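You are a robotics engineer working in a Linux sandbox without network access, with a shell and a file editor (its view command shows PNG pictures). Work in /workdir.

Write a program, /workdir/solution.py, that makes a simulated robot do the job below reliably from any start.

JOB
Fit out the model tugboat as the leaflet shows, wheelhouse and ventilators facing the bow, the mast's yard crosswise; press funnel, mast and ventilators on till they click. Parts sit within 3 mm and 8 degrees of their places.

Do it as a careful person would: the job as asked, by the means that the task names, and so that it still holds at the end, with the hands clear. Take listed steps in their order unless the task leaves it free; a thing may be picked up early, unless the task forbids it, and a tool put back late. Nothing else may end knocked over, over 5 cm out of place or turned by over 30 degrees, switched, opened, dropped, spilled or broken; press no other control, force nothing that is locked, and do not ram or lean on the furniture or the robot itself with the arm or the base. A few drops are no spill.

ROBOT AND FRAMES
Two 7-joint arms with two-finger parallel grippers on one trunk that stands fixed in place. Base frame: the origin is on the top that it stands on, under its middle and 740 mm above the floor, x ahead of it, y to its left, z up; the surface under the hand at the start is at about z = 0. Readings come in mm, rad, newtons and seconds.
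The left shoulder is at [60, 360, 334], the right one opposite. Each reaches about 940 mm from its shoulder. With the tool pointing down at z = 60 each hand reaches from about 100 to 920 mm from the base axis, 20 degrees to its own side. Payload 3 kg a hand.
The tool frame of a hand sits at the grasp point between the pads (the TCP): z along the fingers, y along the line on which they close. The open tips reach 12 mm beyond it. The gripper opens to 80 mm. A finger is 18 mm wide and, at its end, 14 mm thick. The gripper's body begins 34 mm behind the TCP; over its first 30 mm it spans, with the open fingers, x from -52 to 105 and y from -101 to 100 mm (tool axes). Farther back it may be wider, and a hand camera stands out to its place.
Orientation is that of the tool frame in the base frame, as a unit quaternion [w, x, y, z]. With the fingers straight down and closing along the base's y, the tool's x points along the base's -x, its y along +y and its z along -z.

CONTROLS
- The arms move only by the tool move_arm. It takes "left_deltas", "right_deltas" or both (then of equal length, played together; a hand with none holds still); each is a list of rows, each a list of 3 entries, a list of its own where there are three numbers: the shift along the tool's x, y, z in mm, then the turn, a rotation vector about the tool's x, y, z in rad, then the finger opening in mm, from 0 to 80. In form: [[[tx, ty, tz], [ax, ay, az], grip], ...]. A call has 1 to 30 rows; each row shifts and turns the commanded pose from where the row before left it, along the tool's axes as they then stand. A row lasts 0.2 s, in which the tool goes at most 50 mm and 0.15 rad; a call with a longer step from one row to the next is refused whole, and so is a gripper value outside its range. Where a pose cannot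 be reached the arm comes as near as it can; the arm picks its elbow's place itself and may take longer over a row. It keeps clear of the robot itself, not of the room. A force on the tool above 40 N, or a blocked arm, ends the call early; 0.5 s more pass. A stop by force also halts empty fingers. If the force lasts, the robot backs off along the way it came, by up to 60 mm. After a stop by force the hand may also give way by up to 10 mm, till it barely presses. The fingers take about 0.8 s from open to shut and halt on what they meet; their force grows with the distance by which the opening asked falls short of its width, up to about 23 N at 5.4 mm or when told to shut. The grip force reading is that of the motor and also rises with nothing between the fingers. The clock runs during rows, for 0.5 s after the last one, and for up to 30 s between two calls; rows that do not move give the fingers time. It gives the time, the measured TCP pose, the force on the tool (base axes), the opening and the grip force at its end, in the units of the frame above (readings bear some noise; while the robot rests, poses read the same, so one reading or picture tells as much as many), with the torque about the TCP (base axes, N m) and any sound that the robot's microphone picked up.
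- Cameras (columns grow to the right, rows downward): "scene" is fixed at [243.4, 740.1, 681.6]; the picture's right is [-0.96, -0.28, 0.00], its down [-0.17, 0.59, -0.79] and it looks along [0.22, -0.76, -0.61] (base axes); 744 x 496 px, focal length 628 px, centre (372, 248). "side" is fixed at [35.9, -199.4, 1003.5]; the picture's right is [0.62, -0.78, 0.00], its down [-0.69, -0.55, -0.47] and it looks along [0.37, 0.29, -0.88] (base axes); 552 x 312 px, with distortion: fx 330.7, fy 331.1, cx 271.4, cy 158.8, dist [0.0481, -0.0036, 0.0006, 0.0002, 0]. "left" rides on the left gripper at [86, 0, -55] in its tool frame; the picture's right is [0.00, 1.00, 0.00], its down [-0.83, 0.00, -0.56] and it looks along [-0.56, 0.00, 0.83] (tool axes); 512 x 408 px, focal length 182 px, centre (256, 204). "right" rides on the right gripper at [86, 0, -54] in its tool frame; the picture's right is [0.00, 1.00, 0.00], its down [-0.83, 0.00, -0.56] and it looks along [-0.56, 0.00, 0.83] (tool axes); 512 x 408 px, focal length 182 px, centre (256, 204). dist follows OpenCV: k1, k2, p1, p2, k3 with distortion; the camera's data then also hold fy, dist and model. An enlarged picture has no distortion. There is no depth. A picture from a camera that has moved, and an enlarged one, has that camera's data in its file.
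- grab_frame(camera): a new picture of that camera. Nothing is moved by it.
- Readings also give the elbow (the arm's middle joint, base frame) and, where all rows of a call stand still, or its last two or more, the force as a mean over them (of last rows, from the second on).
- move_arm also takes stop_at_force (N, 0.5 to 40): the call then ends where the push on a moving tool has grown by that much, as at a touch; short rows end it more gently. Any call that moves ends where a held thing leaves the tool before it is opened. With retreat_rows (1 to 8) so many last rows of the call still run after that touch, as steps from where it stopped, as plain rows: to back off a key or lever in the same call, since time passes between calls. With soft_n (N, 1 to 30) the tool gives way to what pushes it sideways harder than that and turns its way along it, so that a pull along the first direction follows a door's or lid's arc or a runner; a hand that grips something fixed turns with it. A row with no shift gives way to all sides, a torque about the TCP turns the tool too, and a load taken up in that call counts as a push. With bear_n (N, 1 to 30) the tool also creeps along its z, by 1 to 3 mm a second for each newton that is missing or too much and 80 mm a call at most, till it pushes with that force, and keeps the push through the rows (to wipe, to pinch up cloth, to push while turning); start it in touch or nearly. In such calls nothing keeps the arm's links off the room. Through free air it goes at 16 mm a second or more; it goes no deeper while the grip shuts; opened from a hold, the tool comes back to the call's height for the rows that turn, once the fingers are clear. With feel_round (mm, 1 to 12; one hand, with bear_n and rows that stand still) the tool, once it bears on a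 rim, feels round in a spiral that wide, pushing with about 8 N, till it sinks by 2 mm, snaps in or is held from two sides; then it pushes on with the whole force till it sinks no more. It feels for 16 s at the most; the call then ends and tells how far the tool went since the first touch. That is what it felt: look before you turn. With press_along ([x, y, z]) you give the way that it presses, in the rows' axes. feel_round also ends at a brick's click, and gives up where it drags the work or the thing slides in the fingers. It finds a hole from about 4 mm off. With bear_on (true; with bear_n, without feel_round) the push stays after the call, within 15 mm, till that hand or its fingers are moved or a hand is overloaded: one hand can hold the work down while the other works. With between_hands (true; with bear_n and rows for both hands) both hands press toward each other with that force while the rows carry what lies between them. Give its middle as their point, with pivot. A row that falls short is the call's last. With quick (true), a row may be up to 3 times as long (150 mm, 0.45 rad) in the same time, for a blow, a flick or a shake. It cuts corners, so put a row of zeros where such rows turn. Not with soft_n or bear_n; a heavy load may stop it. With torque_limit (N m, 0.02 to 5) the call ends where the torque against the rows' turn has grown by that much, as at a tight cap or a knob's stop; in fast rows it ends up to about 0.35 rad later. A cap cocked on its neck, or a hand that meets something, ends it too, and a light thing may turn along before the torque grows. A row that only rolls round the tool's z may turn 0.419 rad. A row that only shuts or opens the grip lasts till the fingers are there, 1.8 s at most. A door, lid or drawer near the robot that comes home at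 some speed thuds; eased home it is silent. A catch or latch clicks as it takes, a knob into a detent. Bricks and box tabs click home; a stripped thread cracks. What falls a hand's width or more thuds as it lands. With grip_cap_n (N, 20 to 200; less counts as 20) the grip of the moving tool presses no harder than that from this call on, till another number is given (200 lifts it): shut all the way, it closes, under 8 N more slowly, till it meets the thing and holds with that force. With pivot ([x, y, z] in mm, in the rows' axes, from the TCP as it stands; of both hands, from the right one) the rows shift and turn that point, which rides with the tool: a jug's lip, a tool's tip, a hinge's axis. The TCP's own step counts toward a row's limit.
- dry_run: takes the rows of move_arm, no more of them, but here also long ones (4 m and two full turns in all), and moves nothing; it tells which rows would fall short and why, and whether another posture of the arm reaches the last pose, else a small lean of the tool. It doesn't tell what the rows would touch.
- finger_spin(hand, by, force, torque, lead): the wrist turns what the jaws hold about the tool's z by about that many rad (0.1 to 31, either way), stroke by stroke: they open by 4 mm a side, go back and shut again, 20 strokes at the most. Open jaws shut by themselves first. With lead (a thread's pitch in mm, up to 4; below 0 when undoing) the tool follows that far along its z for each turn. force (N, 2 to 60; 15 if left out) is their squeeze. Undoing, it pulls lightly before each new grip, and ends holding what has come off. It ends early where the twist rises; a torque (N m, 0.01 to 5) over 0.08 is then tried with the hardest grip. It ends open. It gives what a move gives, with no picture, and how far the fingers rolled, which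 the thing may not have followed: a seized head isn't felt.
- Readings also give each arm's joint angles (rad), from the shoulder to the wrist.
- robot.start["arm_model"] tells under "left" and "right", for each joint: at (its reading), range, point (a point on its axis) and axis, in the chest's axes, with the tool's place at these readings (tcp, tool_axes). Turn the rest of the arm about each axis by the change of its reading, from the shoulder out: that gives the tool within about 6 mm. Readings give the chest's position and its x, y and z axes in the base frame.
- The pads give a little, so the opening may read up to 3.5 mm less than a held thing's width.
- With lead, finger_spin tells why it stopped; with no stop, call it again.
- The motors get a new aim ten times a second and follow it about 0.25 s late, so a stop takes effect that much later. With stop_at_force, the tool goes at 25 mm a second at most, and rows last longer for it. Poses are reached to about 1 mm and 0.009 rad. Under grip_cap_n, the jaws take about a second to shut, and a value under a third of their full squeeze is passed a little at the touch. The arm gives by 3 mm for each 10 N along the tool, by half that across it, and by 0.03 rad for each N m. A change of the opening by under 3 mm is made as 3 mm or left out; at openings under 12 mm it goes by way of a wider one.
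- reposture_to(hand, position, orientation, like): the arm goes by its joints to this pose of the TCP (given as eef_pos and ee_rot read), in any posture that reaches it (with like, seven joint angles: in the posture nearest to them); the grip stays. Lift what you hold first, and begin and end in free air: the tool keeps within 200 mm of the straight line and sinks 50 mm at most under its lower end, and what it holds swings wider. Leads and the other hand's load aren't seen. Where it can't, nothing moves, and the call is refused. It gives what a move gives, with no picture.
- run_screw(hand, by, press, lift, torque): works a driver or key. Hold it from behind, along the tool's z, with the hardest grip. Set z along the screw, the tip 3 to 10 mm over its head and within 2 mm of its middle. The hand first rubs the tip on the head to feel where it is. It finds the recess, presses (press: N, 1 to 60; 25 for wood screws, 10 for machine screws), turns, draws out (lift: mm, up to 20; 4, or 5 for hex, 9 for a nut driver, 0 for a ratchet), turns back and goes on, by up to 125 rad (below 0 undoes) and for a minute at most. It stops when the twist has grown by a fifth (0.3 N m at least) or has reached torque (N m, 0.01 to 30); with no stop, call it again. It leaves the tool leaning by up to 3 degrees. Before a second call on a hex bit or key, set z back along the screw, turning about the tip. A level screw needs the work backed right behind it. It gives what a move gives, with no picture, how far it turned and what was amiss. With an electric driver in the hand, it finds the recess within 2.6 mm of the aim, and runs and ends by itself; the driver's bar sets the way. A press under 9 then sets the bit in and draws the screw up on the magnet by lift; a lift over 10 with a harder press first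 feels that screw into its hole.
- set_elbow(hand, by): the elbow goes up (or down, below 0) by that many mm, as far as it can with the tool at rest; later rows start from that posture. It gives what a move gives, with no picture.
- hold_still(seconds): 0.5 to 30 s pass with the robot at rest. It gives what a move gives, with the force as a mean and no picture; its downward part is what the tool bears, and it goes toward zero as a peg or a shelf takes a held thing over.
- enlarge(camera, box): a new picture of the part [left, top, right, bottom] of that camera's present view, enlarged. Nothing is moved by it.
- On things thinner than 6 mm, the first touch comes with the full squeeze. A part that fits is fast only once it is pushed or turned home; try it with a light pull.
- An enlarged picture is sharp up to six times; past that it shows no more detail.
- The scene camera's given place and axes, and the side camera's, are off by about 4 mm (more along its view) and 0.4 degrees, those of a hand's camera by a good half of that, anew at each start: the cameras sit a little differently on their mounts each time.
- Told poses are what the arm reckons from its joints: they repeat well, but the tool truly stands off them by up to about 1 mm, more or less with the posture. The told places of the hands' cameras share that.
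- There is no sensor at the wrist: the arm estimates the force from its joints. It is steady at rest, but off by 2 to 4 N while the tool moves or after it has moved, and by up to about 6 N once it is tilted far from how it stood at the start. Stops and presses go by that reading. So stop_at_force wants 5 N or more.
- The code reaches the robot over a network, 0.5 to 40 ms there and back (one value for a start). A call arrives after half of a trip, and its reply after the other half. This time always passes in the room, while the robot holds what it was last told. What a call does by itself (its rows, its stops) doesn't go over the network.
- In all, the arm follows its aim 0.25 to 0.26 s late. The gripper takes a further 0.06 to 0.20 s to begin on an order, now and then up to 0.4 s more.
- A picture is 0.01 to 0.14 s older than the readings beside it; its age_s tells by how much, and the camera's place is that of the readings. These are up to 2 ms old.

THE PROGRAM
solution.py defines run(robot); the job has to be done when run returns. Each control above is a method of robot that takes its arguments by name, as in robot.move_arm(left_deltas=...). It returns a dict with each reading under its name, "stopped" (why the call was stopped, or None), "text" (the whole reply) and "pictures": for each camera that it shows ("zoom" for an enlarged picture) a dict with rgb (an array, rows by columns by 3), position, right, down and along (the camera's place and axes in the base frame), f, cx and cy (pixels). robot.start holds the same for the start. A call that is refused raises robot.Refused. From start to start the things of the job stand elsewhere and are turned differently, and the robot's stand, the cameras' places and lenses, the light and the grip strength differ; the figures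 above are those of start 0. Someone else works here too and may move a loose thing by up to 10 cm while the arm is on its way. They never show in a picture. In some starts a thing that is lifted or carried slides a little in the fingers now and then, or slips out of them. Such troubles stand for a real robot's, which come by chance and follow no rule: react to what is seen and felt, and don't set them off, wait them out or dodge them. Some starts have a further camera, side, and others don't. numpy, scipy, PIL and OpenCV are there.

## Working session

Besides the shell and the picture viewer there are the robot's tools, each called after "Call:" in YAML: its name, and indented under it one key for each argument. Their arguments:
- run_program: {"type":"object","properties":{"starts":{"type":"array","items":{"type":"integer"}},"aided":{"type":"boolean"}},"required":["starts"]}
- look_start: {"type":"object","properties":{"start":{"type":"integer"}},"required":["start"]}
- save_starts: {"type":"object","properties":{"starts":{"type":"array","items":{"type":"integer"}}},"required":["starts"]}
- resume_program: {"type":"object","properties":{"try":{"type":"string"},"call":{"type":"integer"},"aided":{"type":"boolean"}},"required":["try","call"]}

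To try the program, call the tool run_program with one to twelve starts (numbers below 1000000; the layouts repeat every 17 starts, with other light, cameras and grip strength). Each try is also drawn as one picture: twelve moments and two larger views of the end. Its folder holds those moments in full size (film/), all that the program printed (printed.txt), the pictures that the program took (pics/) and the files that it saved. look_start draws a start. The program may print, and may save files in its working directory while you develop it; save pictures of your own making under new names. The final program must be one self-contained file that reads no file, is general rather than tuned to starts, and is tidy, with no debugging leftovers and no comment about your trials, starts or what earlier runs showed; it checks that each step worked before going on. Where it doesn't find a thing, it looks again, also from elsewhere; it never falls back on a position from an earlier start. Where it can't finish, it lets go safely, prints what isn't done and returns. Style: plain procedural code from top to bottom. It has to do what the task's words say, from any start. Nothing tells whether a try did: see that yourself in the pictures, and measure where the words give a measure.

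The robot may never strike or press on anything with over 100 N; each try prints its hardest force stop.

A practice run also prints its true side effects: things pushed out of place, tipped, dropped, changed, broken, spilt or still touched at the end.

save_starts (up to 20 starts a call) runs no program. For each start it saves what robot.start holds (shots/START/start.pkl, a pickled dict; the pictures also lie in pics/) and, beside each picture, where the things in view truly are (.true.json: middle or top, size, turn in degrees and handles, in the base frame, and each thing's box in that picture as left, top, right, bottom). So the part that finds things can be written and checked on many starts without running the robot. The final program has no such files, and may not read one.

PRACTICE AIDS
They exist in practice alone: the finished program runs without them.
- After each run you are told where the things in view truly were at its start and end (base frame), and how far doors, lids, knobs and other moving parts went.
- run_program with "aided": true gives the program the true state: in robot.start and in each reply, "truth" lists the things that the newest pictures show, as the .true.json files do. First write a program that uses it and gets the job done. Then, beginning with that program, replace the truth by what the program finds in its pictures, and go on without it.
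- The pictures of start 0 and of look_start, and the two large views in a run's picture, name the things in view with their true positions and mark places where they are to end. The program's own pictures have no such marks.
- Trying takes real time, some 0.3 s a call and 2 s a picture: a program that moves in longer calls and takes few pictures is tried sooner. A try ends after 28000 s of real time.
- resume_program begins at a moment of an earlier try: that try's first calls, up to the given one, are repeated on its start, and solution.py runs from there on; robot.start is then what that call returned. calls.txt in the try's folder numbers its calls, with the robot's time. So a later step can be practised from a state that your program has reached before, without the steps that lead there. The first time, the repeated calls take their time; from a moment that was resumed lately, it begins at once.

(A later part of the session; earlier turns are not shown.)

View /workdir/runs/029_start149/film.png

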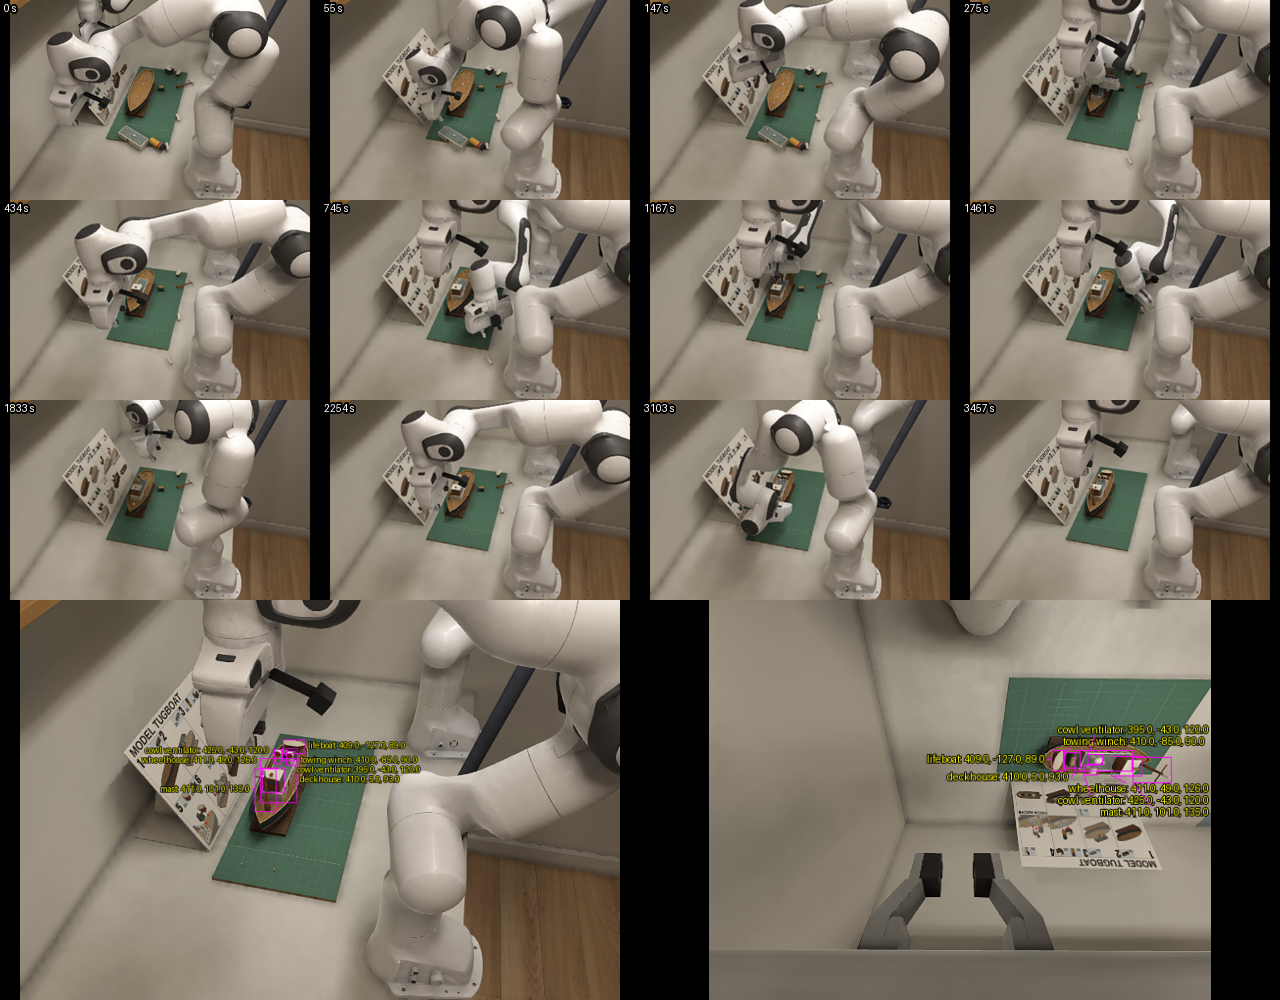

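View /workdir/runs/029_start148/film.png

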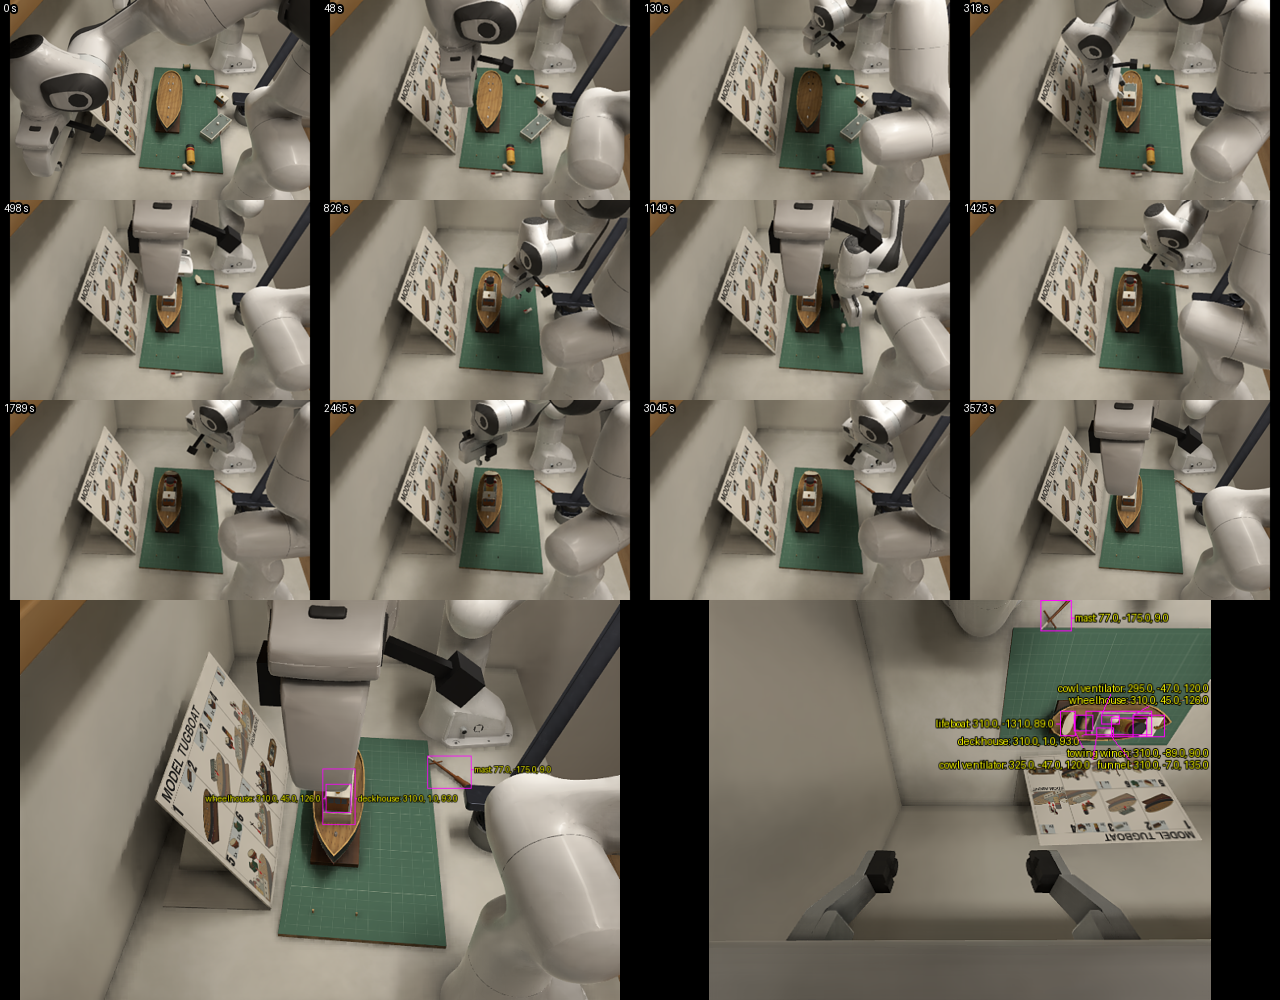

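```bash
cd /workdir; wc -l src/*.py; cat src/90_run.py; cat src/25_room.py
```

```text
    69 src/00_head.py
    40 src/05_dev.py
    76 src/10_solid.py
   117 src/20_models.py
   101 src/25_room.py
   120 src/30_fit.py
   264 src/40_find.py
   122 src/50_arms.py
   167 src/55_move.py
   247 src/60_look.py
   245 src/70_plan.py
   307 src/80_handle.py
   115 src/90_run.py
  1990 total
# ---------------------------------------------------------------- the job

def free_hands(robot):
    """After a setback: sets a held part down, if it can where it was taken, and draws back from what is near."""
    for hand in HANDS:
        for name in list(LOAD) if holding(hand) else ():
            for slack in (4, 12, 30):
                with suppress(Setback, robot.Refused):
                    if LOAD:
                        put_down(robot, hand, name, [PLACES[name]] + stands(name)[0], slack)
            with suppress(Setback):
                if LOAD:
                    glide(robot, hand, shift(0, 0, -tool_pose(hand)[2, 3]) @ tool_pose(hand), 10, stop_at_force=6)
                    let_go(robot, hand, name, tool_pose(hand) @ LOAD[name], 0)
        if not parked(hand) and tool_clearance(hand, tool_pose(hand), scene(), 20) < 20:
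            draw_back(robot, hand, 45)


def take_stock(robot):
    """Finds the boat and all loose parts anew."""
    loose = [name for name in PARTS if name not in FITTED]
    get_bearings(robot)
    for name in loose:
        PLACES.pop(name, None)
    find_parts(robot, loose)


def make_room(robot, name, attempt):
    """For a part that cannot be taken where it lies: moves a loose neighbour away, or else picks the part out or pushes it."""
    near = cKDTree(carry(PLACES[name], SHAPES[kind_of(name)]["dots"]))
    neighbours = [other for other in PARTS if other in PLACES and other not in (name, *FITTED)
                  and near.query(carry(PLACES[other], SHAPES[kind_of(other)]["dots"]))[0].min() < 35]
    for other in neighbours + [name] * (attempt % 2):
        if other == name or inspect(robot, other):
            move = plan(other, PLACES[other], stands(other)[0], 3, SHALLOW if other == name else DEEP)
            if move:
                take(robot, other, move)
                return put_down(robot, move["hand"], other, [move["goal"]])
    push_aside(robot, name)


def advance(robot, name, attempt):
    """Does the next step with a part whose pose is known; True if it is in its place after that."""
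    if name not in CLICKED and not in_place(name):
        move = next_move(name, attempt)
        note("move", name, move and {k: fmt(v) for k, v in move.items() if k != "posture"})  #DEV
        if not move:
            make_room(robot, name, attempt)
            return False
        take(robot, name, move)
        if not move["final"]:
            put_down(robot, move["hand"], name, [move["goal"]])
            return False
        put_on(robot, move["hand"], name, move["goal"])
        view = look(robot, move["hand"], surround(SHAPES[kind_of(name)], PLACES[name], 35))
        if not sits_right(name, [view], AROUND[:1]) and name not in CLICKED:
            return False
    if kind_of(name) in CLICKING and name not in CLICKED:
        press_from_above(robot, name)
    return name in CLICKED or kind_of(name) not in CLICKING


def fit_part(robot, name):
    """Works at a part till it sits in its place, looking anew before each step; True if it does."""
    setbacks, carrier = 0, carrier_of(name)
    TRIED.clear()
    FITTED.pop(name, None)
    for attempt in range(24):
        PRESSED.clear()
        try:
            if "hull" not in PLACES or setbacks == 4:
                setbacks = 0
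                take_stock(robot)
            if not supported(name) and not fit_part(robot, carrier):
                break
            if name in PLACES:
                inspect(robot, name)
            find_parts(robot, [name])
            if name not in PLACES or advance(robot, name, attempt):
                break
        except (Setback, robot.Refused, np.linalg.LinAlgError) as setback:
            print(f"{name}: {setback}")
            note("SETBACK", name, setback)  #DEV
            setbacks += 1
            with suppress(Setback, robot.Refused):
                free_hands(robot)
    if name in PLACES and supported(name) and (name in CLICKED or in_place(name)):
        FITTED[name] = inverse(PLACES[carrier]) @ PLACES[name]
    return name in FITTED


def run(robot):
    try: main(robot)  #DEV
    except Exception as e:  #DEV
        import traceback; note(traceback.format_exc()); print("CRASH", repr(e)[:80])  #DEV
def main(robot):  #DEV
    NOW.update(robot.start)
    if NOW["time"] > 5: NOW.update(pickle.load(open("/workdir/shots/%d/start.pkl" % resume_state()["start"], "rb")))  #DEV
    for hand in HANDS:
        ARMS[hand] = dict(learn_joints(hand), **learn_camera(hand), grip=80)
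    if robot.start["time"] > 5: resume_hook(robot)  #DEV
    for name in PARTS:
        if name in FITTED: continue  #DEV
        fit_part(robot, name)
        if DEVLOG.get("only"): return  #DEV
    for name in PARTS:  # sees that what only sits on its pegs still does, and tries again with what is left
        if name not in FITTED or kind_of(name) not in CLICKING:
            fit_part(robot, name)
    for hand in HANDS:
        with suppress(Setback, robot.Refused):
            park(robot, hand)
    undone = [f"{name} is not in its place" for name in PARTS
              if not (name in FITTED and supported(name) and in_place(name, 6 if name in CLICKED else 3, 8))]
    undone += [f"{name} was not heard to click" for name in FITTED if kind_of(name) in CLICKING and name not in CLICKED]
    print("Not done: " + "; ".join(undone) if undone else "The tugboat is fitted out.")
# ---------------------------------------------------------------- the room

BOARD_HALF, TABLE_HALF = np.array([140, 275]), np.array([395, 625])
GROUND = solid([box("", (-900, 900), (-900, 900), (-100, 0))] + board_pieces())
PLACES = {}  # poses of the board, the leaflet, the hull and the parts, as last seen
FITTED = {}  # the parts that sit on the boat, each with its pose on what carries it
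PRESSED = set()  # the part that is being pressed on, whose click may be heard at any time
CLICKED = set()  # the parts that have been heard to click home
LOAD = {}  # the pose of a held part in the tool frame, by the part's name

# What each part goes on, where, and the turns about its upright axis that leave it the same.
SEATS = dict(deckhouse=("hull", [(10, 0, 0)], [0]), wheelhouse=("deckhouse", [(43, 0, 26)], [0]),
             funnel=("deckhouse", [(-8, 0, 26)], range(0, 360, 30)), vent=("deckhouse", [(-49, -15, 26), (-49, 15, 26)], [0]),
             winch=("hull", [(-80, 0, 0)], [0, 180]), lifeboat=("hull", [(-122, 0, 0)], [0]), mast=("hull", [(106, 0, 0)], [0, 180]))
CLICKING = ("funnel", "vent", "mast")


def kind_of(name):
    return name.split()[0]


def carrier_of(name):
    return SEATS[kind_of(name)][0]


def supported(name):
    """Whether what a part goes on is ready for it."""
    return carrier_of(name) in PLACES and carrier_of(name) in ("hull", *FITTED)


def riders(name, pose):
    """The parts that sit on a part in that pose, as (shape, pose) pairs."""
    return [(SHAPES[kind_of(rider)], pose @ seat) for rider, seat in FITTED.items() if carrier_of(rider) == name]


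def things(*without):
    """The hull and the parts whose places are known, as (shape, pose) pairs."""
    without += ("board", "leaflet", *(name for name in FITTED if carrier_of(name) in LOAD))
    return [(SHAPES[kind_of(name)], pose) for name, pose in PLACES.items() if name not in without]


def note_place(name, pose):
    """Notes a new pose of a piece, and with it of the parts that sit on it."""
    PLACES[name] = pose
    for rider, seat in FITTED.items():
        if carrier_of(rider) == name:
            note_place(rider, pose @ seat)


def move_boat(name, pose):
    """Notes a new pose of one piece of the boat, and with it of all the others."""
    note_place("hull", pose @ inverse(FITTED.get(name, np.eye(4))))


def columns(radius):
    """The columns on which the arms stand."""
    return [lathe("", [(0, radius), (150, radius), (400, 80)], shift(60, 360 * s, 0), 16) for s in SIDES]


def room(more=()):
    """What has to be kept clear of besides the parts. Till the hull is found, only a middle height is trusted."""
    pole = [(x + dx, y, z) for x, z in ((0, 100), (-190, 700)) for dx in (-32, 32) for y in (-32, 32)]
    pieces = [lathe("", [(0, 50), (50, 50), (85, 36)], sides=16), box("", (-130, 74), (-28, 28), (82, 113)), ("", np.array(pole, float)),
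              box("", (-900, 1200), (-1200, 1200), (-500, 0)), box("", (-900, -350), (-1200, 1200), (0, 1200)), *more]
    pieces += columns(82)
    if "hull" not in PLACES:
        return solid(pieces + [box("", (0, 1200), (-1200, 1200), (0, 268)), box("", (398, 1200), (-1200, 1200), (695, 1200)),
                               box("", (-900, 1200), (-1200, -570), (0, 1200))])
    walls = [box("", (380, 900), (-900, 900), (0, 1200)), box("", (-900, 900), (-900, -630), (0, 1200))]
    shelf = box("", (143, 900), (-900, 900), (695, 1200))
    pieces += [(paint, carry(PLACES["board"], points)) for paint, points in [*walls, shelf, *board_pieces()]]
    leaflets = [PLACES["leaflet"]] if "leaflet" in PLACES else [PLACES["board"] @ shift(165, 70 * s, 0) for s in SIDES]
    pieces += [("", carry(pose, leaflet_pieces(12, 200)[0][1])) for pose in leaflets]
    return solid(pieces + [("", carry(PLACES["hull"], box("", (-120, 120), (-38, 38), (-DECK_HEIGHT, -16))[1]))])


def scene(*without):
    """The room, and dots all over the things in it."""
    return room(), np.concatenate([np.zeros((1, 3))] + [carry(pose, shape["dots"]) for shape, pose in things(*without)])


def scene_for_hand(*without):
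    """The scene with the columns as thick as the robot takes them to be when it keeps its hands off them."""
    return room(columns(113)), scene(*without)[1]


def clearance(body, pose, surroundings, enough=30):
    """How far a body in a pose stays off its surroundings, up to what is enough."""
    walls, dots = surroundings
    points = carry(pose, body["dots"])
    gap = min(enough, distances(walls, np.r_[points, carry(pose, body["corners"])]).min())
    dots = dots[((dots > points.min(0) - gap - 10) & (dots < points.max(0) + gap + 10)).all(1)]
    return min(gap, distances(body, carry(inverse(pose), dots)).min()) if gap > 0 and len(dots) else gap


@lru_cache(None)
def hand_body(gap, sweep=0):
    """The hand with that opening, drawn out backward by sweep to cover its way in or out."""
    return model([(paint, np.unique(np.r_[points, points - sweep * Z], axis=0)) for paint, points in hand_pieces(gap)], 7)
```

```bash
cd /workdir; cat src/55_move.py; cat src/60_look.py
```

```text
# ---------------------------------------------------------------- moving

TOUCH, BUMP = 8, 15  # the forces in N that end a feeling move and an ordinary one


class Setback(Exception):
    """A step did not work."""


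def read(reply):
    """Keeps the readings of a reply and listens for a click."""
    NOW.update(reply)
    if any(line.startswith("heard") and ("snap" in line or "click" in line) for line in reply["text"].splitlines()):
        CLICKED.update(name for name in PRESSED if kind_of(name) in CLICKING)


def act(call, **arguments):
    """Makes a call that moves the robot and returns why it stopped early, if it did."""
    read(call(**arguments))
    calllog(arguments)  #DEV
    if LOAD and not any(holding(hand) for hand in HANDS):
        del PLACES[LOAD.popitem()[0]]
        raise Setback("it has left the fingers")
    return NOW["stopped"]


def holding(hand):
    return ARMS[hand]["grip"] == 0 and NOW[hand + "_finger_gap"] > 1.5


def glide(robot, hand, goal, step=25, **options):
    """Moves the tool straight to a pose, by that many mm a row at most."""
    here = tool_pose(hand)
    way, spin = (inverse(here) @ goal)[:3, 3], rotvec(here[:3, :3].T @ goal[:3, :3])
    count = int(min(max(np.linalg.norm(way) / step, np.linalg.norm(spin) / 0.08), 29)) + 1
    rows = [[Rotation.from_rotvec(-spin * k / count).apply(way / count).tolist(), (spin / count).tolist(), ARMS[hand]["grip"]]
            for k in range(count)]
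    return act(robot.move_arm, **{hand + "_deltas": rows}, **options)


def set_grip(robot, hand, opening):
    ARMS[hand]["grip"] = float(np.clip(opening, 0, 80))
    act(robot.move_arm, **{hand + "_deltas": [[[0, 0, 0], [0, 0, 0], ARMS[hand]["grip"]]] * 3})


def draw_back(robot, hand, length):
    """Draws the fingers straight back; if they catch, they open a little wider and go on a little higher."""
    goal = tool_pose(hand) @ shift(0, 0, -length)
    for _ in range(2):
        if not glide(robot, hand, goal, 5, stop_at_force=BUMP):
            break
        set_grip(robot, hand, ARMS[hand]["grip"] + 5)
        glide(robot, hand, shift(0, 0, 2) @ tool_pose(hand))
        goal = shift(0, 0, 2) @ goal


def tool_clearance(hand, tool, surroundings, enough):
    """How far a hand and its load stay off their surroundings."""
    gap = clearance(hand_body(round(NOW[hand + "_finger_gap"])), tool, surroundings, enough)
    for name, held in LOAD.items():
        gap = clearance(SHAPES[kind_of(name)], tool @ held, surroundings, gap) if holding(hand) else gap
    return gap


def scene_for_travel(hand):
    """The scene with the other arm in it, and with a layer over the table for parts that may have been moved."""
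    other = HANDS[hand == "left"]
    balls = link_balls(other, posture_of(other)[None])[0]
    pieces = [box("", *(ball[:, None] + (-LINK_RADIUS - 25, LINK_RADIUS + 25))) for ball in balls]
    pieces += [("", carry(tool_pose(other), hand_body(80)["corners"])), box("", (-900, 1200), (-1200, 1200), (0, 55)),
               lathe("", [(240, 100), (450, 100)], shift(*ARMS[other]["point"][0, :2], 0), 16)]
    return room(pieces), scene(*LOAD)[1]


def lifted(hand, posture, surroundings):
    """The posture raised straight up till the hand is well clear of everything, or as far as it goes."""
    tools = np.array([shift(0, 0, rise) for rise in range(0, 200, 15)]) @ forward(hand, posture[None])[0]
    postures, reached = solve(hand, tools, np.tile(posture, (len(tools), 1)), 14)
    options = [(tool_clearance(hand, tool, surroundings, 35), raised) for tool, raised in zip(tools[reached], postures[reached])]
    return max(options, key=lambda option: option[0], default=(0, posture))


def leg_is_clear(hand, end, via, surroundings, margin):
    """Whether the arm swings freely between a posture with so much room round it and one in the open."""
    postures = np.linspace(end, via, int(np.abs(via - end).max() / 0.04) + 3)
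    tools = forward(hand, postures)[0]
    margins = np.minimum(25, margin - 4 + 0.2 * np.linalg.norm(tools[:, :3, 3] - tools[0, :3, 3], axis=1))
    gaps = arm_clearance(hand, postures, surroundings)
    return gaps.min() > min(gaps[0] - 2, 12) and all(
        tool_clearance(hand, tools[k], surroundings, margins[k]) >= margins[k] for k in np.random.permutation(len(tools)))


def route(hand, start, end, surroundings, margins):
    """Postures between which the arm can swing straight from start to end; none if there is no free way."""
    middle, arm = (start + end) / 2, ARMS[hand]
    vias = [middle - rise * np.array((0, 1, 0, 0.2, 0, -1.2, 0)) for rise in (0, 0.1, -0.1, 0.25, 0.45)]
    vias += list(vias[1] + np.random.normal(size=(600, 7)) * np.outer(np.linspace(0.05, 0.6, 600), (1, 1, 1, 1, 2, 1, 2)))
    if LOAD:  # a part is carried low over the board, not over the bare table
        first, midway, last = forward(hand, np.array([start, middle, end]))[0]
        place = np.maximum((first + last)[:3, 3] / 2, (PLACES["board"][0, 3] - 45, -np.inf, 0))
        tools = np.array([frame(midway[:3, :3], place + rise * Z) for rise in range(0, 100, 20)])
        vias[:0] = solve(hand, tools, np.tile(middle, (len(tools), 1)), 14)[0]
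    for via in np.clip(vias, arm["low"] + 0.1, arm["high"] - 0.1):
        if all(leg_is_clear(hand, posture, via, surroundings, margin) for posture, margin in zip((start, end), margins)):
            return [start, end] if np.abs(via - middle).max() < 0.05 else [start, via, end]
    return []


def reposture(robot, hand, posture):
    """Swings an arm a short way by its joints; False if it does not get there."""
    tools = forward(hand, np.linspace(posture_of(hand), posture, 5)[1:])[0]
    try:
        return not act(robot.reposture_to, hand=hand, position=tools[-1, :3, 3].tolist(), like=posture.tolist(),
                       orientation=np.roll(Rotation.from_matrix(tools[-1, :3, :3]).as_quat(), 1).tolist())
    except robot.Refused:  # straight moves may come nearer to the robot itself
        note("! refused", hand, tools[-1], posture, "from", posture_of(hand))  #DEV
        return not any(glide(robot, hand, tool, 15) for tool in tools) and np.abs(posture_of(hand) - posture).max() < 0.5


def swing_to(robot, hand, posture):
    """Takes an arm to a posture: straight up, across through free air, and straight down. True if it gets there."""
    surroundings = scene_for_travel(hand)
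    (first, start), (last, end) = lifted(hand, posture_of(hand), surroundings), lifted(hand, posture, surroundings)
    stops = route(hand, start, end, surroundings, (first, last)) if last > 5 else []
    steps = [step for a, b in zip(stops, stops[1:])
             for step in np.linspace(a, b, int((np.abs(b - a) / (0.7, 0.5, 0.7, 0.7, 1.2, 0.9, 2)).max()) + 2)[1:]]
    here, raised, goal = forward(hand, np.array([posture_of(hand), start, posture]))[0]
    rise = (raised - here)[2, 3]
    if (not stops or (rise > 5 and glide(robot, hand, shift(0, 0, rise) @ tool_pose(hand)))
            or not all(reposture(robot, hand, step) for step in steps)
            or glide(robot, hand, goal, 10, stop_at_force=BUMP) or np.linalg.norm((tool_pose(hand) - goal)[:3, 3]) > 12):
        note("! no way", hand, len(stops), first, last, goal, posture)  #DEV
        ARMS[hand]["failed"].append(posture)
        return False
    return True


def parked(hand):
    return tool_pose(hand)[2, 3] > PARKING[2] - 30 and tool_pose(hand)[0, 3] < PARKING[0] + 30


def park(robot, hand):
    """Draws a hand back in front of its own shoulder, and raises it there, where no shelf is overhead."""
    top = parking(hand)
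    for _ in range(3):
        if not parked(hand) and swing_to(robot, hand, postures_for(hand, [[top, shift(0, 0, -PARKING_RISE) @ top]], scene(*LOAD))[0][0]):
            glide(robot, hand, top, 45)


def travel(robot, hand, posture):
    park(robot, HANDS[hand == "left"])
    if parked(hand):
        glide(robot, hand, shift(0, 0, -PARKING_RISE) @ tool_pose(hand), 45)
    return swing_to(robot, hand, posture)


def travel_to_best(robot, ways, costs, hands=HANDS):
    """Takes a hand to the end of the way that suits an arm best; returns the hand and the way."""
    for _ in range(4 if len(ways) else 0):
        surroundings, options = scene(*LOAD), []
        for hand in hands:
            postures, strains = postures_for(hand, ways, surroundings)
            options += zip(strains + costs, [hand] * len(ways), postures, ways)
        cost, hand, posture, way = min(options, key=lambda option: option[0])
        if np.isfinite(cost) and travel(robot, hand, posture):
            return hand, way
    raise Setback("no arm gets there")
# ---------------------------------------------------------------- looking

PARTS = ("deckhouse", "wheelhouse", "funnel", "vent 1", "vent 2", "winch", "lifeboat", "mast")


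def camera_pose(picture):
    axes = np.transpose([picture["right"], picture["down"], picture["along"]])
    return frame(Rotation.from_matrix(axes).as_matrix(), picture["position"])


def learn_camera(hand):
    picture = NOW["pictures"][hand]
    return dict(camera=inverse(tool_pose(hand)) @ camera_pose(picture), f=picture["f"],
                centre=np.array([picture["cx"], picture["cy"]]), size=np.array(picture["rgb"].shape[1::-1]))


def view_from(hand, tool):
    """What a hand's camera takes in with the tool in a pose, without the picture."""
    arm = ARMS[hand]
    camera, fingers = tool @ arm["camera"], solid(hand_pieces(NOW[hand + "_finger_gap"])[:9])
    return dict(to_camera=inverse(camera), eye=camera[:3, 3], f=arm["f"], centre=arm["centre"], size=arm["size"],
                tool=tool, hands=[(fingers, tool)])


def look(robot, hand, points=None):
    """A view from a hand's camera, enlarged as far as it still shows the points."""
    arm = ARMS[hand]
    size, spots = arm["size"], np.array([(0, 0), arm["size"]])
    if points is not None:
        spots = np.clip(project(view_from(hand, tool_pose(hand)), points)[0], 0, size)
    share = np.clip((np.ptp(spots, axis=0) / size).max(), 1 / 6, 1)
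    corner = np.clip((spots.min(0) + spots.max(0) - share * size) / 2, 0, (1 - share) * size)
    read(robot.enlarge(camera=hand, box=np.r_[corner, corner + share * size].astype(int).tolist()))
    picture = NOW["pictures"]["zoom"]
    image = cv2.GaussianBlur(picture["rgb"].astype(np.float32), (0, 0), 1)
    tool, tint = frame(camera_pose(picture)[:3, :3] @ arm["camera"][:3, :3].T, tool_pose(hand)[:3, 3]), tints(image)
    if "green" not in arm and (tint[..., 0] < -0.15).mean() > 0.03:
        arm["green"] = np.median(tint[tint[..., 0] < -0.15], axis=0)
    view = dict(view_from(hand, tool), image=image, tint=tint - arm.get("green", 0), f=picture["f"],
                centre=np.array([picture["cx"], picture["cy"]]) - 0.5, size=np.array(image.shape[1::-1]))
    keep(view, hand)  #DEV
    return view


def surround(shape, pose, margin):
    """Points that frame a shape with a margin."""
    corners = carry(pose, shape["corners"])
    return np.concatenate([corners + s * margin * axis for s in SIDES for axis in np.eye(3)])


def calibrate(robot, hand):
    """Finds how a camera really sits on its hand, from where it sees the open fingers; False if that is not clear."""
    fingers = model(finger_pieces(81.2), 1)
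    view = dict(look(robot, hand, surround(fingers, tool_pose(hand), 10)), hands=[])
    starts = [shift(*(offset + (0, 0, along)) @ view["to_camera"][:3, :3]) for offset in AROUND for along in range(-12, 13, 4)]
    pose, share = max((fit(fingers, start @ view["tool"], [view], (), (4, 3, 2, 1.5, 1), leeway(5, 0), 0.001) for start in starts),
                      key=lambda result: result[1])
    if share > 0.4:
        ARMS[hand]["camera"] = inverse(pose) @ view["tool"] @ ARMS[hand]["camera"]
    note("mount", hand, ARMS[hand]["camera"][:3, 3], share)  #DEV
    return share > 0.4


def patches(mask):
    """The pixels of the largest patches in a mask."""
    _, labels, stats, _ = cv2.connectedComponentsWithStats(cv2.morphologyEx(mask.astype(np.uint8), cv2.MORPH_OPEN, np.ones((3, 3))))
    areas = np.r_[0, stats[1:, cv2.CC_STAT_AREA]]
    return np.argwhere((areas > 0.15 * areas.max())[labels])[:, ::-1]


def outline_of(view, mask, z):
    """The pose, with x along it, and the length of the rectangle round patches that lie at a height."""
    spots = patches(mask)
    if len(spots) < 100:
        return np.eye(4), 0
    centre, sides, angle = cv2.minAreaRect(on_level(view, spots, z)[:, :2].astype(np.float32))
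    return shift(*centre, z) @ turn(Z, (angle + 90 * (sides[1] > sides[0])) % 180), max(sides)


def find_board_and_hull(view):
    """Notes where the board and the hull are; False if the view does not show both."""
    board, length = outline_of(view, likeness(view["tint"], TINTS["board"]) > 0.3, BOARD_HEIGHT)
    if abs(length - 2 * BOARD_HALF[1]) > 40:
        return False
    board = fit(model(board_pieces()[:1], 6), board @ shift(0, 0, -BOARD_HEIGHT) @ turn(Z, -90), [view], (), (12, 8, 5, 4),
                leeway((10, 10, 0), (0, 0, 3)), 0.001)[0]
    over = np.abs(carry(inverse(board), on_level(view, pixels(view), DECK_HEIGHT))[:, :2]) < BOARD_HALF - (0, 60)
    hull, length = outline_of(view, (likeness(view["tint"], TINTS["deck"]) > 0.3) & over.all(1).reshape(view["image"].shape[:2]), DECK_HEIGHT)
    hull, share = max((fit(SHAPES["hull"], hull @ turn(Z, angle) @ shift(along, 0, 0), [view], (), (12, 8, 5, 3), leeway((10, 10, 0), (0, 0, 5)), 0.001)
                       for angle in (0, 180) for along in (-12, 0, 12)), key=lambda result: result[1])
    note("board", board[:3, 3], board[1, 0], "hull", length, hull[:3, 3], hull[0, 0], share)  #DEV
    if share > 0.45:
        PLACES["board"] = board
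        note_place("hull", hull)
    return share > 0.45


def get_bearings(robot):
    """Has each camera look over the whole board, to learn its colours and its mount and to find the hull."""
    for hand, side in zip(HANDS, SIDES):
        set_grip(robot, hand, 80)
        for x, y in ((340, 60 * side), (380, 200 * side), (380, -80 * side)):
            travel_to_best(robot, [[shift(x, y, 335) @ turn(Y, 10) @ DOWN]], 0, [hand])
            calibrated, view = calibrate(robot, hand), look(robot, hand)
            if "green" in ARMS[hand] and find_board_and_hull(view) and calibrated:
                break
    if "hull" not in PLACES:
        raise Setback("the hull was not found")


def overview(robot, place, tilt):
    """Views of the ground round a place, from high above; none if no arm gets there."""
    ways = [[shift(*place) @ turn(Z, heading) @ shift(42, 0, 310) @ turn(Y, tilt) @ DOWN] for heading in (0, 60, -60, 120, -120)]
    with suppress(Setback):
        hand, (tool,) = travel_to_best(robot, ways, np.array((0, 6, 6, 7, 7)))
        ground = tool @ DOWN @ turn(Y, -tilt) @ shift(-42, 0, -310)
        return [look(robot, hand, carry(ground, [(x, y, 0) for x in xs for y in (-half, half)]))
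                for xs, half in (((-130, 190), 200), ((-215, -20), 130), ((-40, 190), 140))]
    return []


def survey(robot, attempt):
    """Views of the board or, at odd attempts, of the table farther out, from other places each time."""
    offset, tilt = ((0, 20), (-60, 5), (70, 25))[attempt // 2]
    if attempt % 2:
        places = [(-225, -110), (-225, 110), (-20, 450), (225, 390), (225, -390), (-20, -450)]
        return [view for x, y in places for view in overview(robot, carry(PLACES["board"], (x, y - offset * y / 600, 0)), tilt)]
    views = [view for y in (-270, -90, 270, 90) for view in overview(robot, carry(PLACES["board"], (offset / 2, y + offset, 0)), tilt)]
    note_place("hull", fit(SHAPES["hull"], PLACES["hull"], views, things("hull"), (4, 3, 2, 1.5), leeway(3, (0, 0, 1)), 1)[0])
    card = model(leaflet_pieces(), 4)
    pose, share = max((fit(card, PLACES["board"] @ shift(x, y, 0), views, things(), (12, 8, 5, 3), leeway((10, 10, 0), (0, 0, 3)), 0.5)
                       for x in (160, 178) for y in range(-80, 81, 16)), key=lambda result: result[1])
    note("leaflet", share, inverse(PLACES["board"]) @ pose)  #DEV
    if share > 0.55:
        PLACES["leaflet"] = pose
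    return views


def covered(kind, pose, tool, others):
    """For each of the others, how much of a part it hides from the camera of a hand."""
    eye, skin = carry(tool, CAMERA), carry(pose, SHAPES[kind]["skin"][:40])
    return np.array([hidden(body, carry(inverse(place), eye), carry(inverse(place), skin), 0).mean() for body, place in others])


def viewpoints(name):
    """Pairs of tool poses, side by side, from which a part can be seen closely, and a cost for each pair."""
    kind, surroundings, ways, costs = kind_of(name), scene(), [], []
    middle, others = carry(PLACES[name], SHAPES[kind]["middle"]), things(name) + [(room(), np.eye(4))]
    for heading in range(0, 360, 45):
        for tilt in (0, -20, 20, 40):
            for distance in (125, 170, 230):
                aimed = shift(*middle) @ turn(Z, heading) @ turn(Y, tilt) @ DOWN @ shift(0, 0, -distance)
                pair = [aimed @ shift(0, 40 * s, 0) for s in SIDES]
                if all(clearance(hand_body(80), tool, surroundings) >= 25 for tool in (aimed, *pair)):
                    ways.append(pair)
                    costs.append(distance / 100 + 0.3 * (tilt < 0) + 0.8 * (tilt > 30)
                                 + 3 * sum(covered(kind, PLACES[name], tool, others).sum() for tool in pair))
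                    break
    return ways, np.array(costs)


def misfit(name, pose):
    """How many mm and degrees a part in a pose is off the nearest one in which it may end."""
    offs = [inverse(seat) @ pose for seat in seats(name)]
    middle = SHAPES[kind_of(name)]["middle"]
    gaps = [carry(off, middle) - middle for off in offs]
    lengths = [np.hypot(np.hypot(x, y), max(z, -0.4 * z)) for x, y, z in gaps]  # a part cannot really be lower than its seat
    angles = [angle_between(off[:3, 2], Z) if kind_of(name) == "funnel" else np.degrees(np.linalg.norm(rotvec(off[:3, :3]))) for off in offs]
    return min(zip(lengths, angles), key=sum, default=(99, 99))


def in_place(name, mm=2.6, degrees=5):
    distance, angle = misfit(name, PLACES[name])
    return distance < mm and angle < degrees


def find_carrier(carrier, name, views, shifts):
    """Notes where the views show the piece under a part; False if they do not show it as it should be."""
    pose, share = refit(SHAPES[carrier], PLACES[carrier], views, things(name, carrier), leeway((2, 2, 0.7), (0.2, 0.2, 1)), shifts)
    note("carrier", carrier, share, inverse(PLACES[carrier]) @ pose, "lean", angle_between(pose[:3, 2], Z), pose[2, 3])  #DEV
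    show(name + "_carrier", views[-1:], [(SHAPES[carrier], pose)], things(name, carrier))  #DEV
    if share < 0.45 or angle_between(pose[:3, 2], Z) > 2.5:
        return False
    move_boat(carrier, pose)
    return True


def sits_right(name, views, shifts):
    """Measures a part that has been put on against what carries it; whether it is in its place."""
    kind, carrier = kind_of(name), carrier_of(name)
    seat, others = inverse(PLACES[carrier]) @ PLACES[name], [(SHAPES[kind], PLACES[name])]
    if not find_carrier(carrier, name, [dict(view, hands=view["hands"] + others) for view in views], shifts):
        return False
    starts = [PLACES[carrier] @ seat @ turn(Z, angle) for angle in (0, -12, 12)[:3 if kind in ("vent", "mast") else 1]]
    pose, share = max((refit(SHAPES[kind], start, views, things(name), leeway((1, 1, 2), (2, 2, 4), start), AROUND[:1])
                       for start in starts), key=lambda result: result[1])
    note_place(name, pose)
    note("after", name, share, agreement(kind, PLACES[name], views, things(name)), *misfit(name, pose), min((inverse(s) @ pose for s in seats(name)), key=lambda o: np.abs(o - np.eye(4)).sum(), default=None))  #DEV
    show(name + "_left", views, things())  #DEV
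    return share > 0.45 and in_place(name)


def inspect(robot, name):
    """Looks at a part closely from two sides and notes its exact pose, or forgets it; returns how sure that is."""
    kind, pose = kind_of(name), PLACES[name]
    try:
        hand, pair = travel_to_best(robot, *viewpoints(name))
    except Setback:
        del PLACES[name]
        return 0
    aboard = carry(pose, bulk(kind))[2] > DECK_HEIGHT
    points = surround(SHAPES[kind], pose, 35 if aboard else 16)
    views = [look(robot, hand, points)]
    glide(robot, hand, pair[0])
    views.append(look(robot, hand, points))
    if supported(name) and misfit(name, pose)[0] < 6 and sits_right(name, views, AROUND):
        return 1
    del PLACES[name]
    score, pose = recognise(kind, views, floor_under(carry(pose, bulk(kind))), 16, things(), [pose])
    if score > 0.2:
        score, pose = polish(kind, pose, views, things())
    note("inspect", name, score, pose)  #DEV
    show(name + "_inspect", views, [(SHAPES[kind], pose)], things())  #DEV
    if score < 0.45 or not possible(kind, pose, things()):
        return 0
    if score < 0.52 and sum(np.linalg.norm((tool - pose)[:3, 3]) < 45 for tool in TRIED) > 1:  # a likeness that fooled the hand
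        return 0
    if aboard:  # the fingers will pass close by its pegs and its rim
        find_carrier("hull", name, [dict(view, hands=view["hands"] + [(SHAPES[kind], pose)]) for view in views], AROUND)
    note_place(name, pose)
    return score


def find_parts(robot, names):
    """Looks for those of the parts whose places are not known, again from elsewhere if need be."""
    for attempt in range(6):
        missing = sorted((name for name in names if name not in PLACES), key=lambda name: list(SIGNS).index(kind_of(name)))
        views = survey(robot, attempt) if missing else []
        for name in missing:
            found = []
            for pose in islice(search(kind_of(name), views, things()), 4):
                PLACES[name] = pose
                found.append((inspect(robot, name), PLACES.pop(name, None)))
                if found[-1][0] > 0.56:
                    break
            if best_of(found)[0]:
                note_place(name, best_of(found)[1])
```

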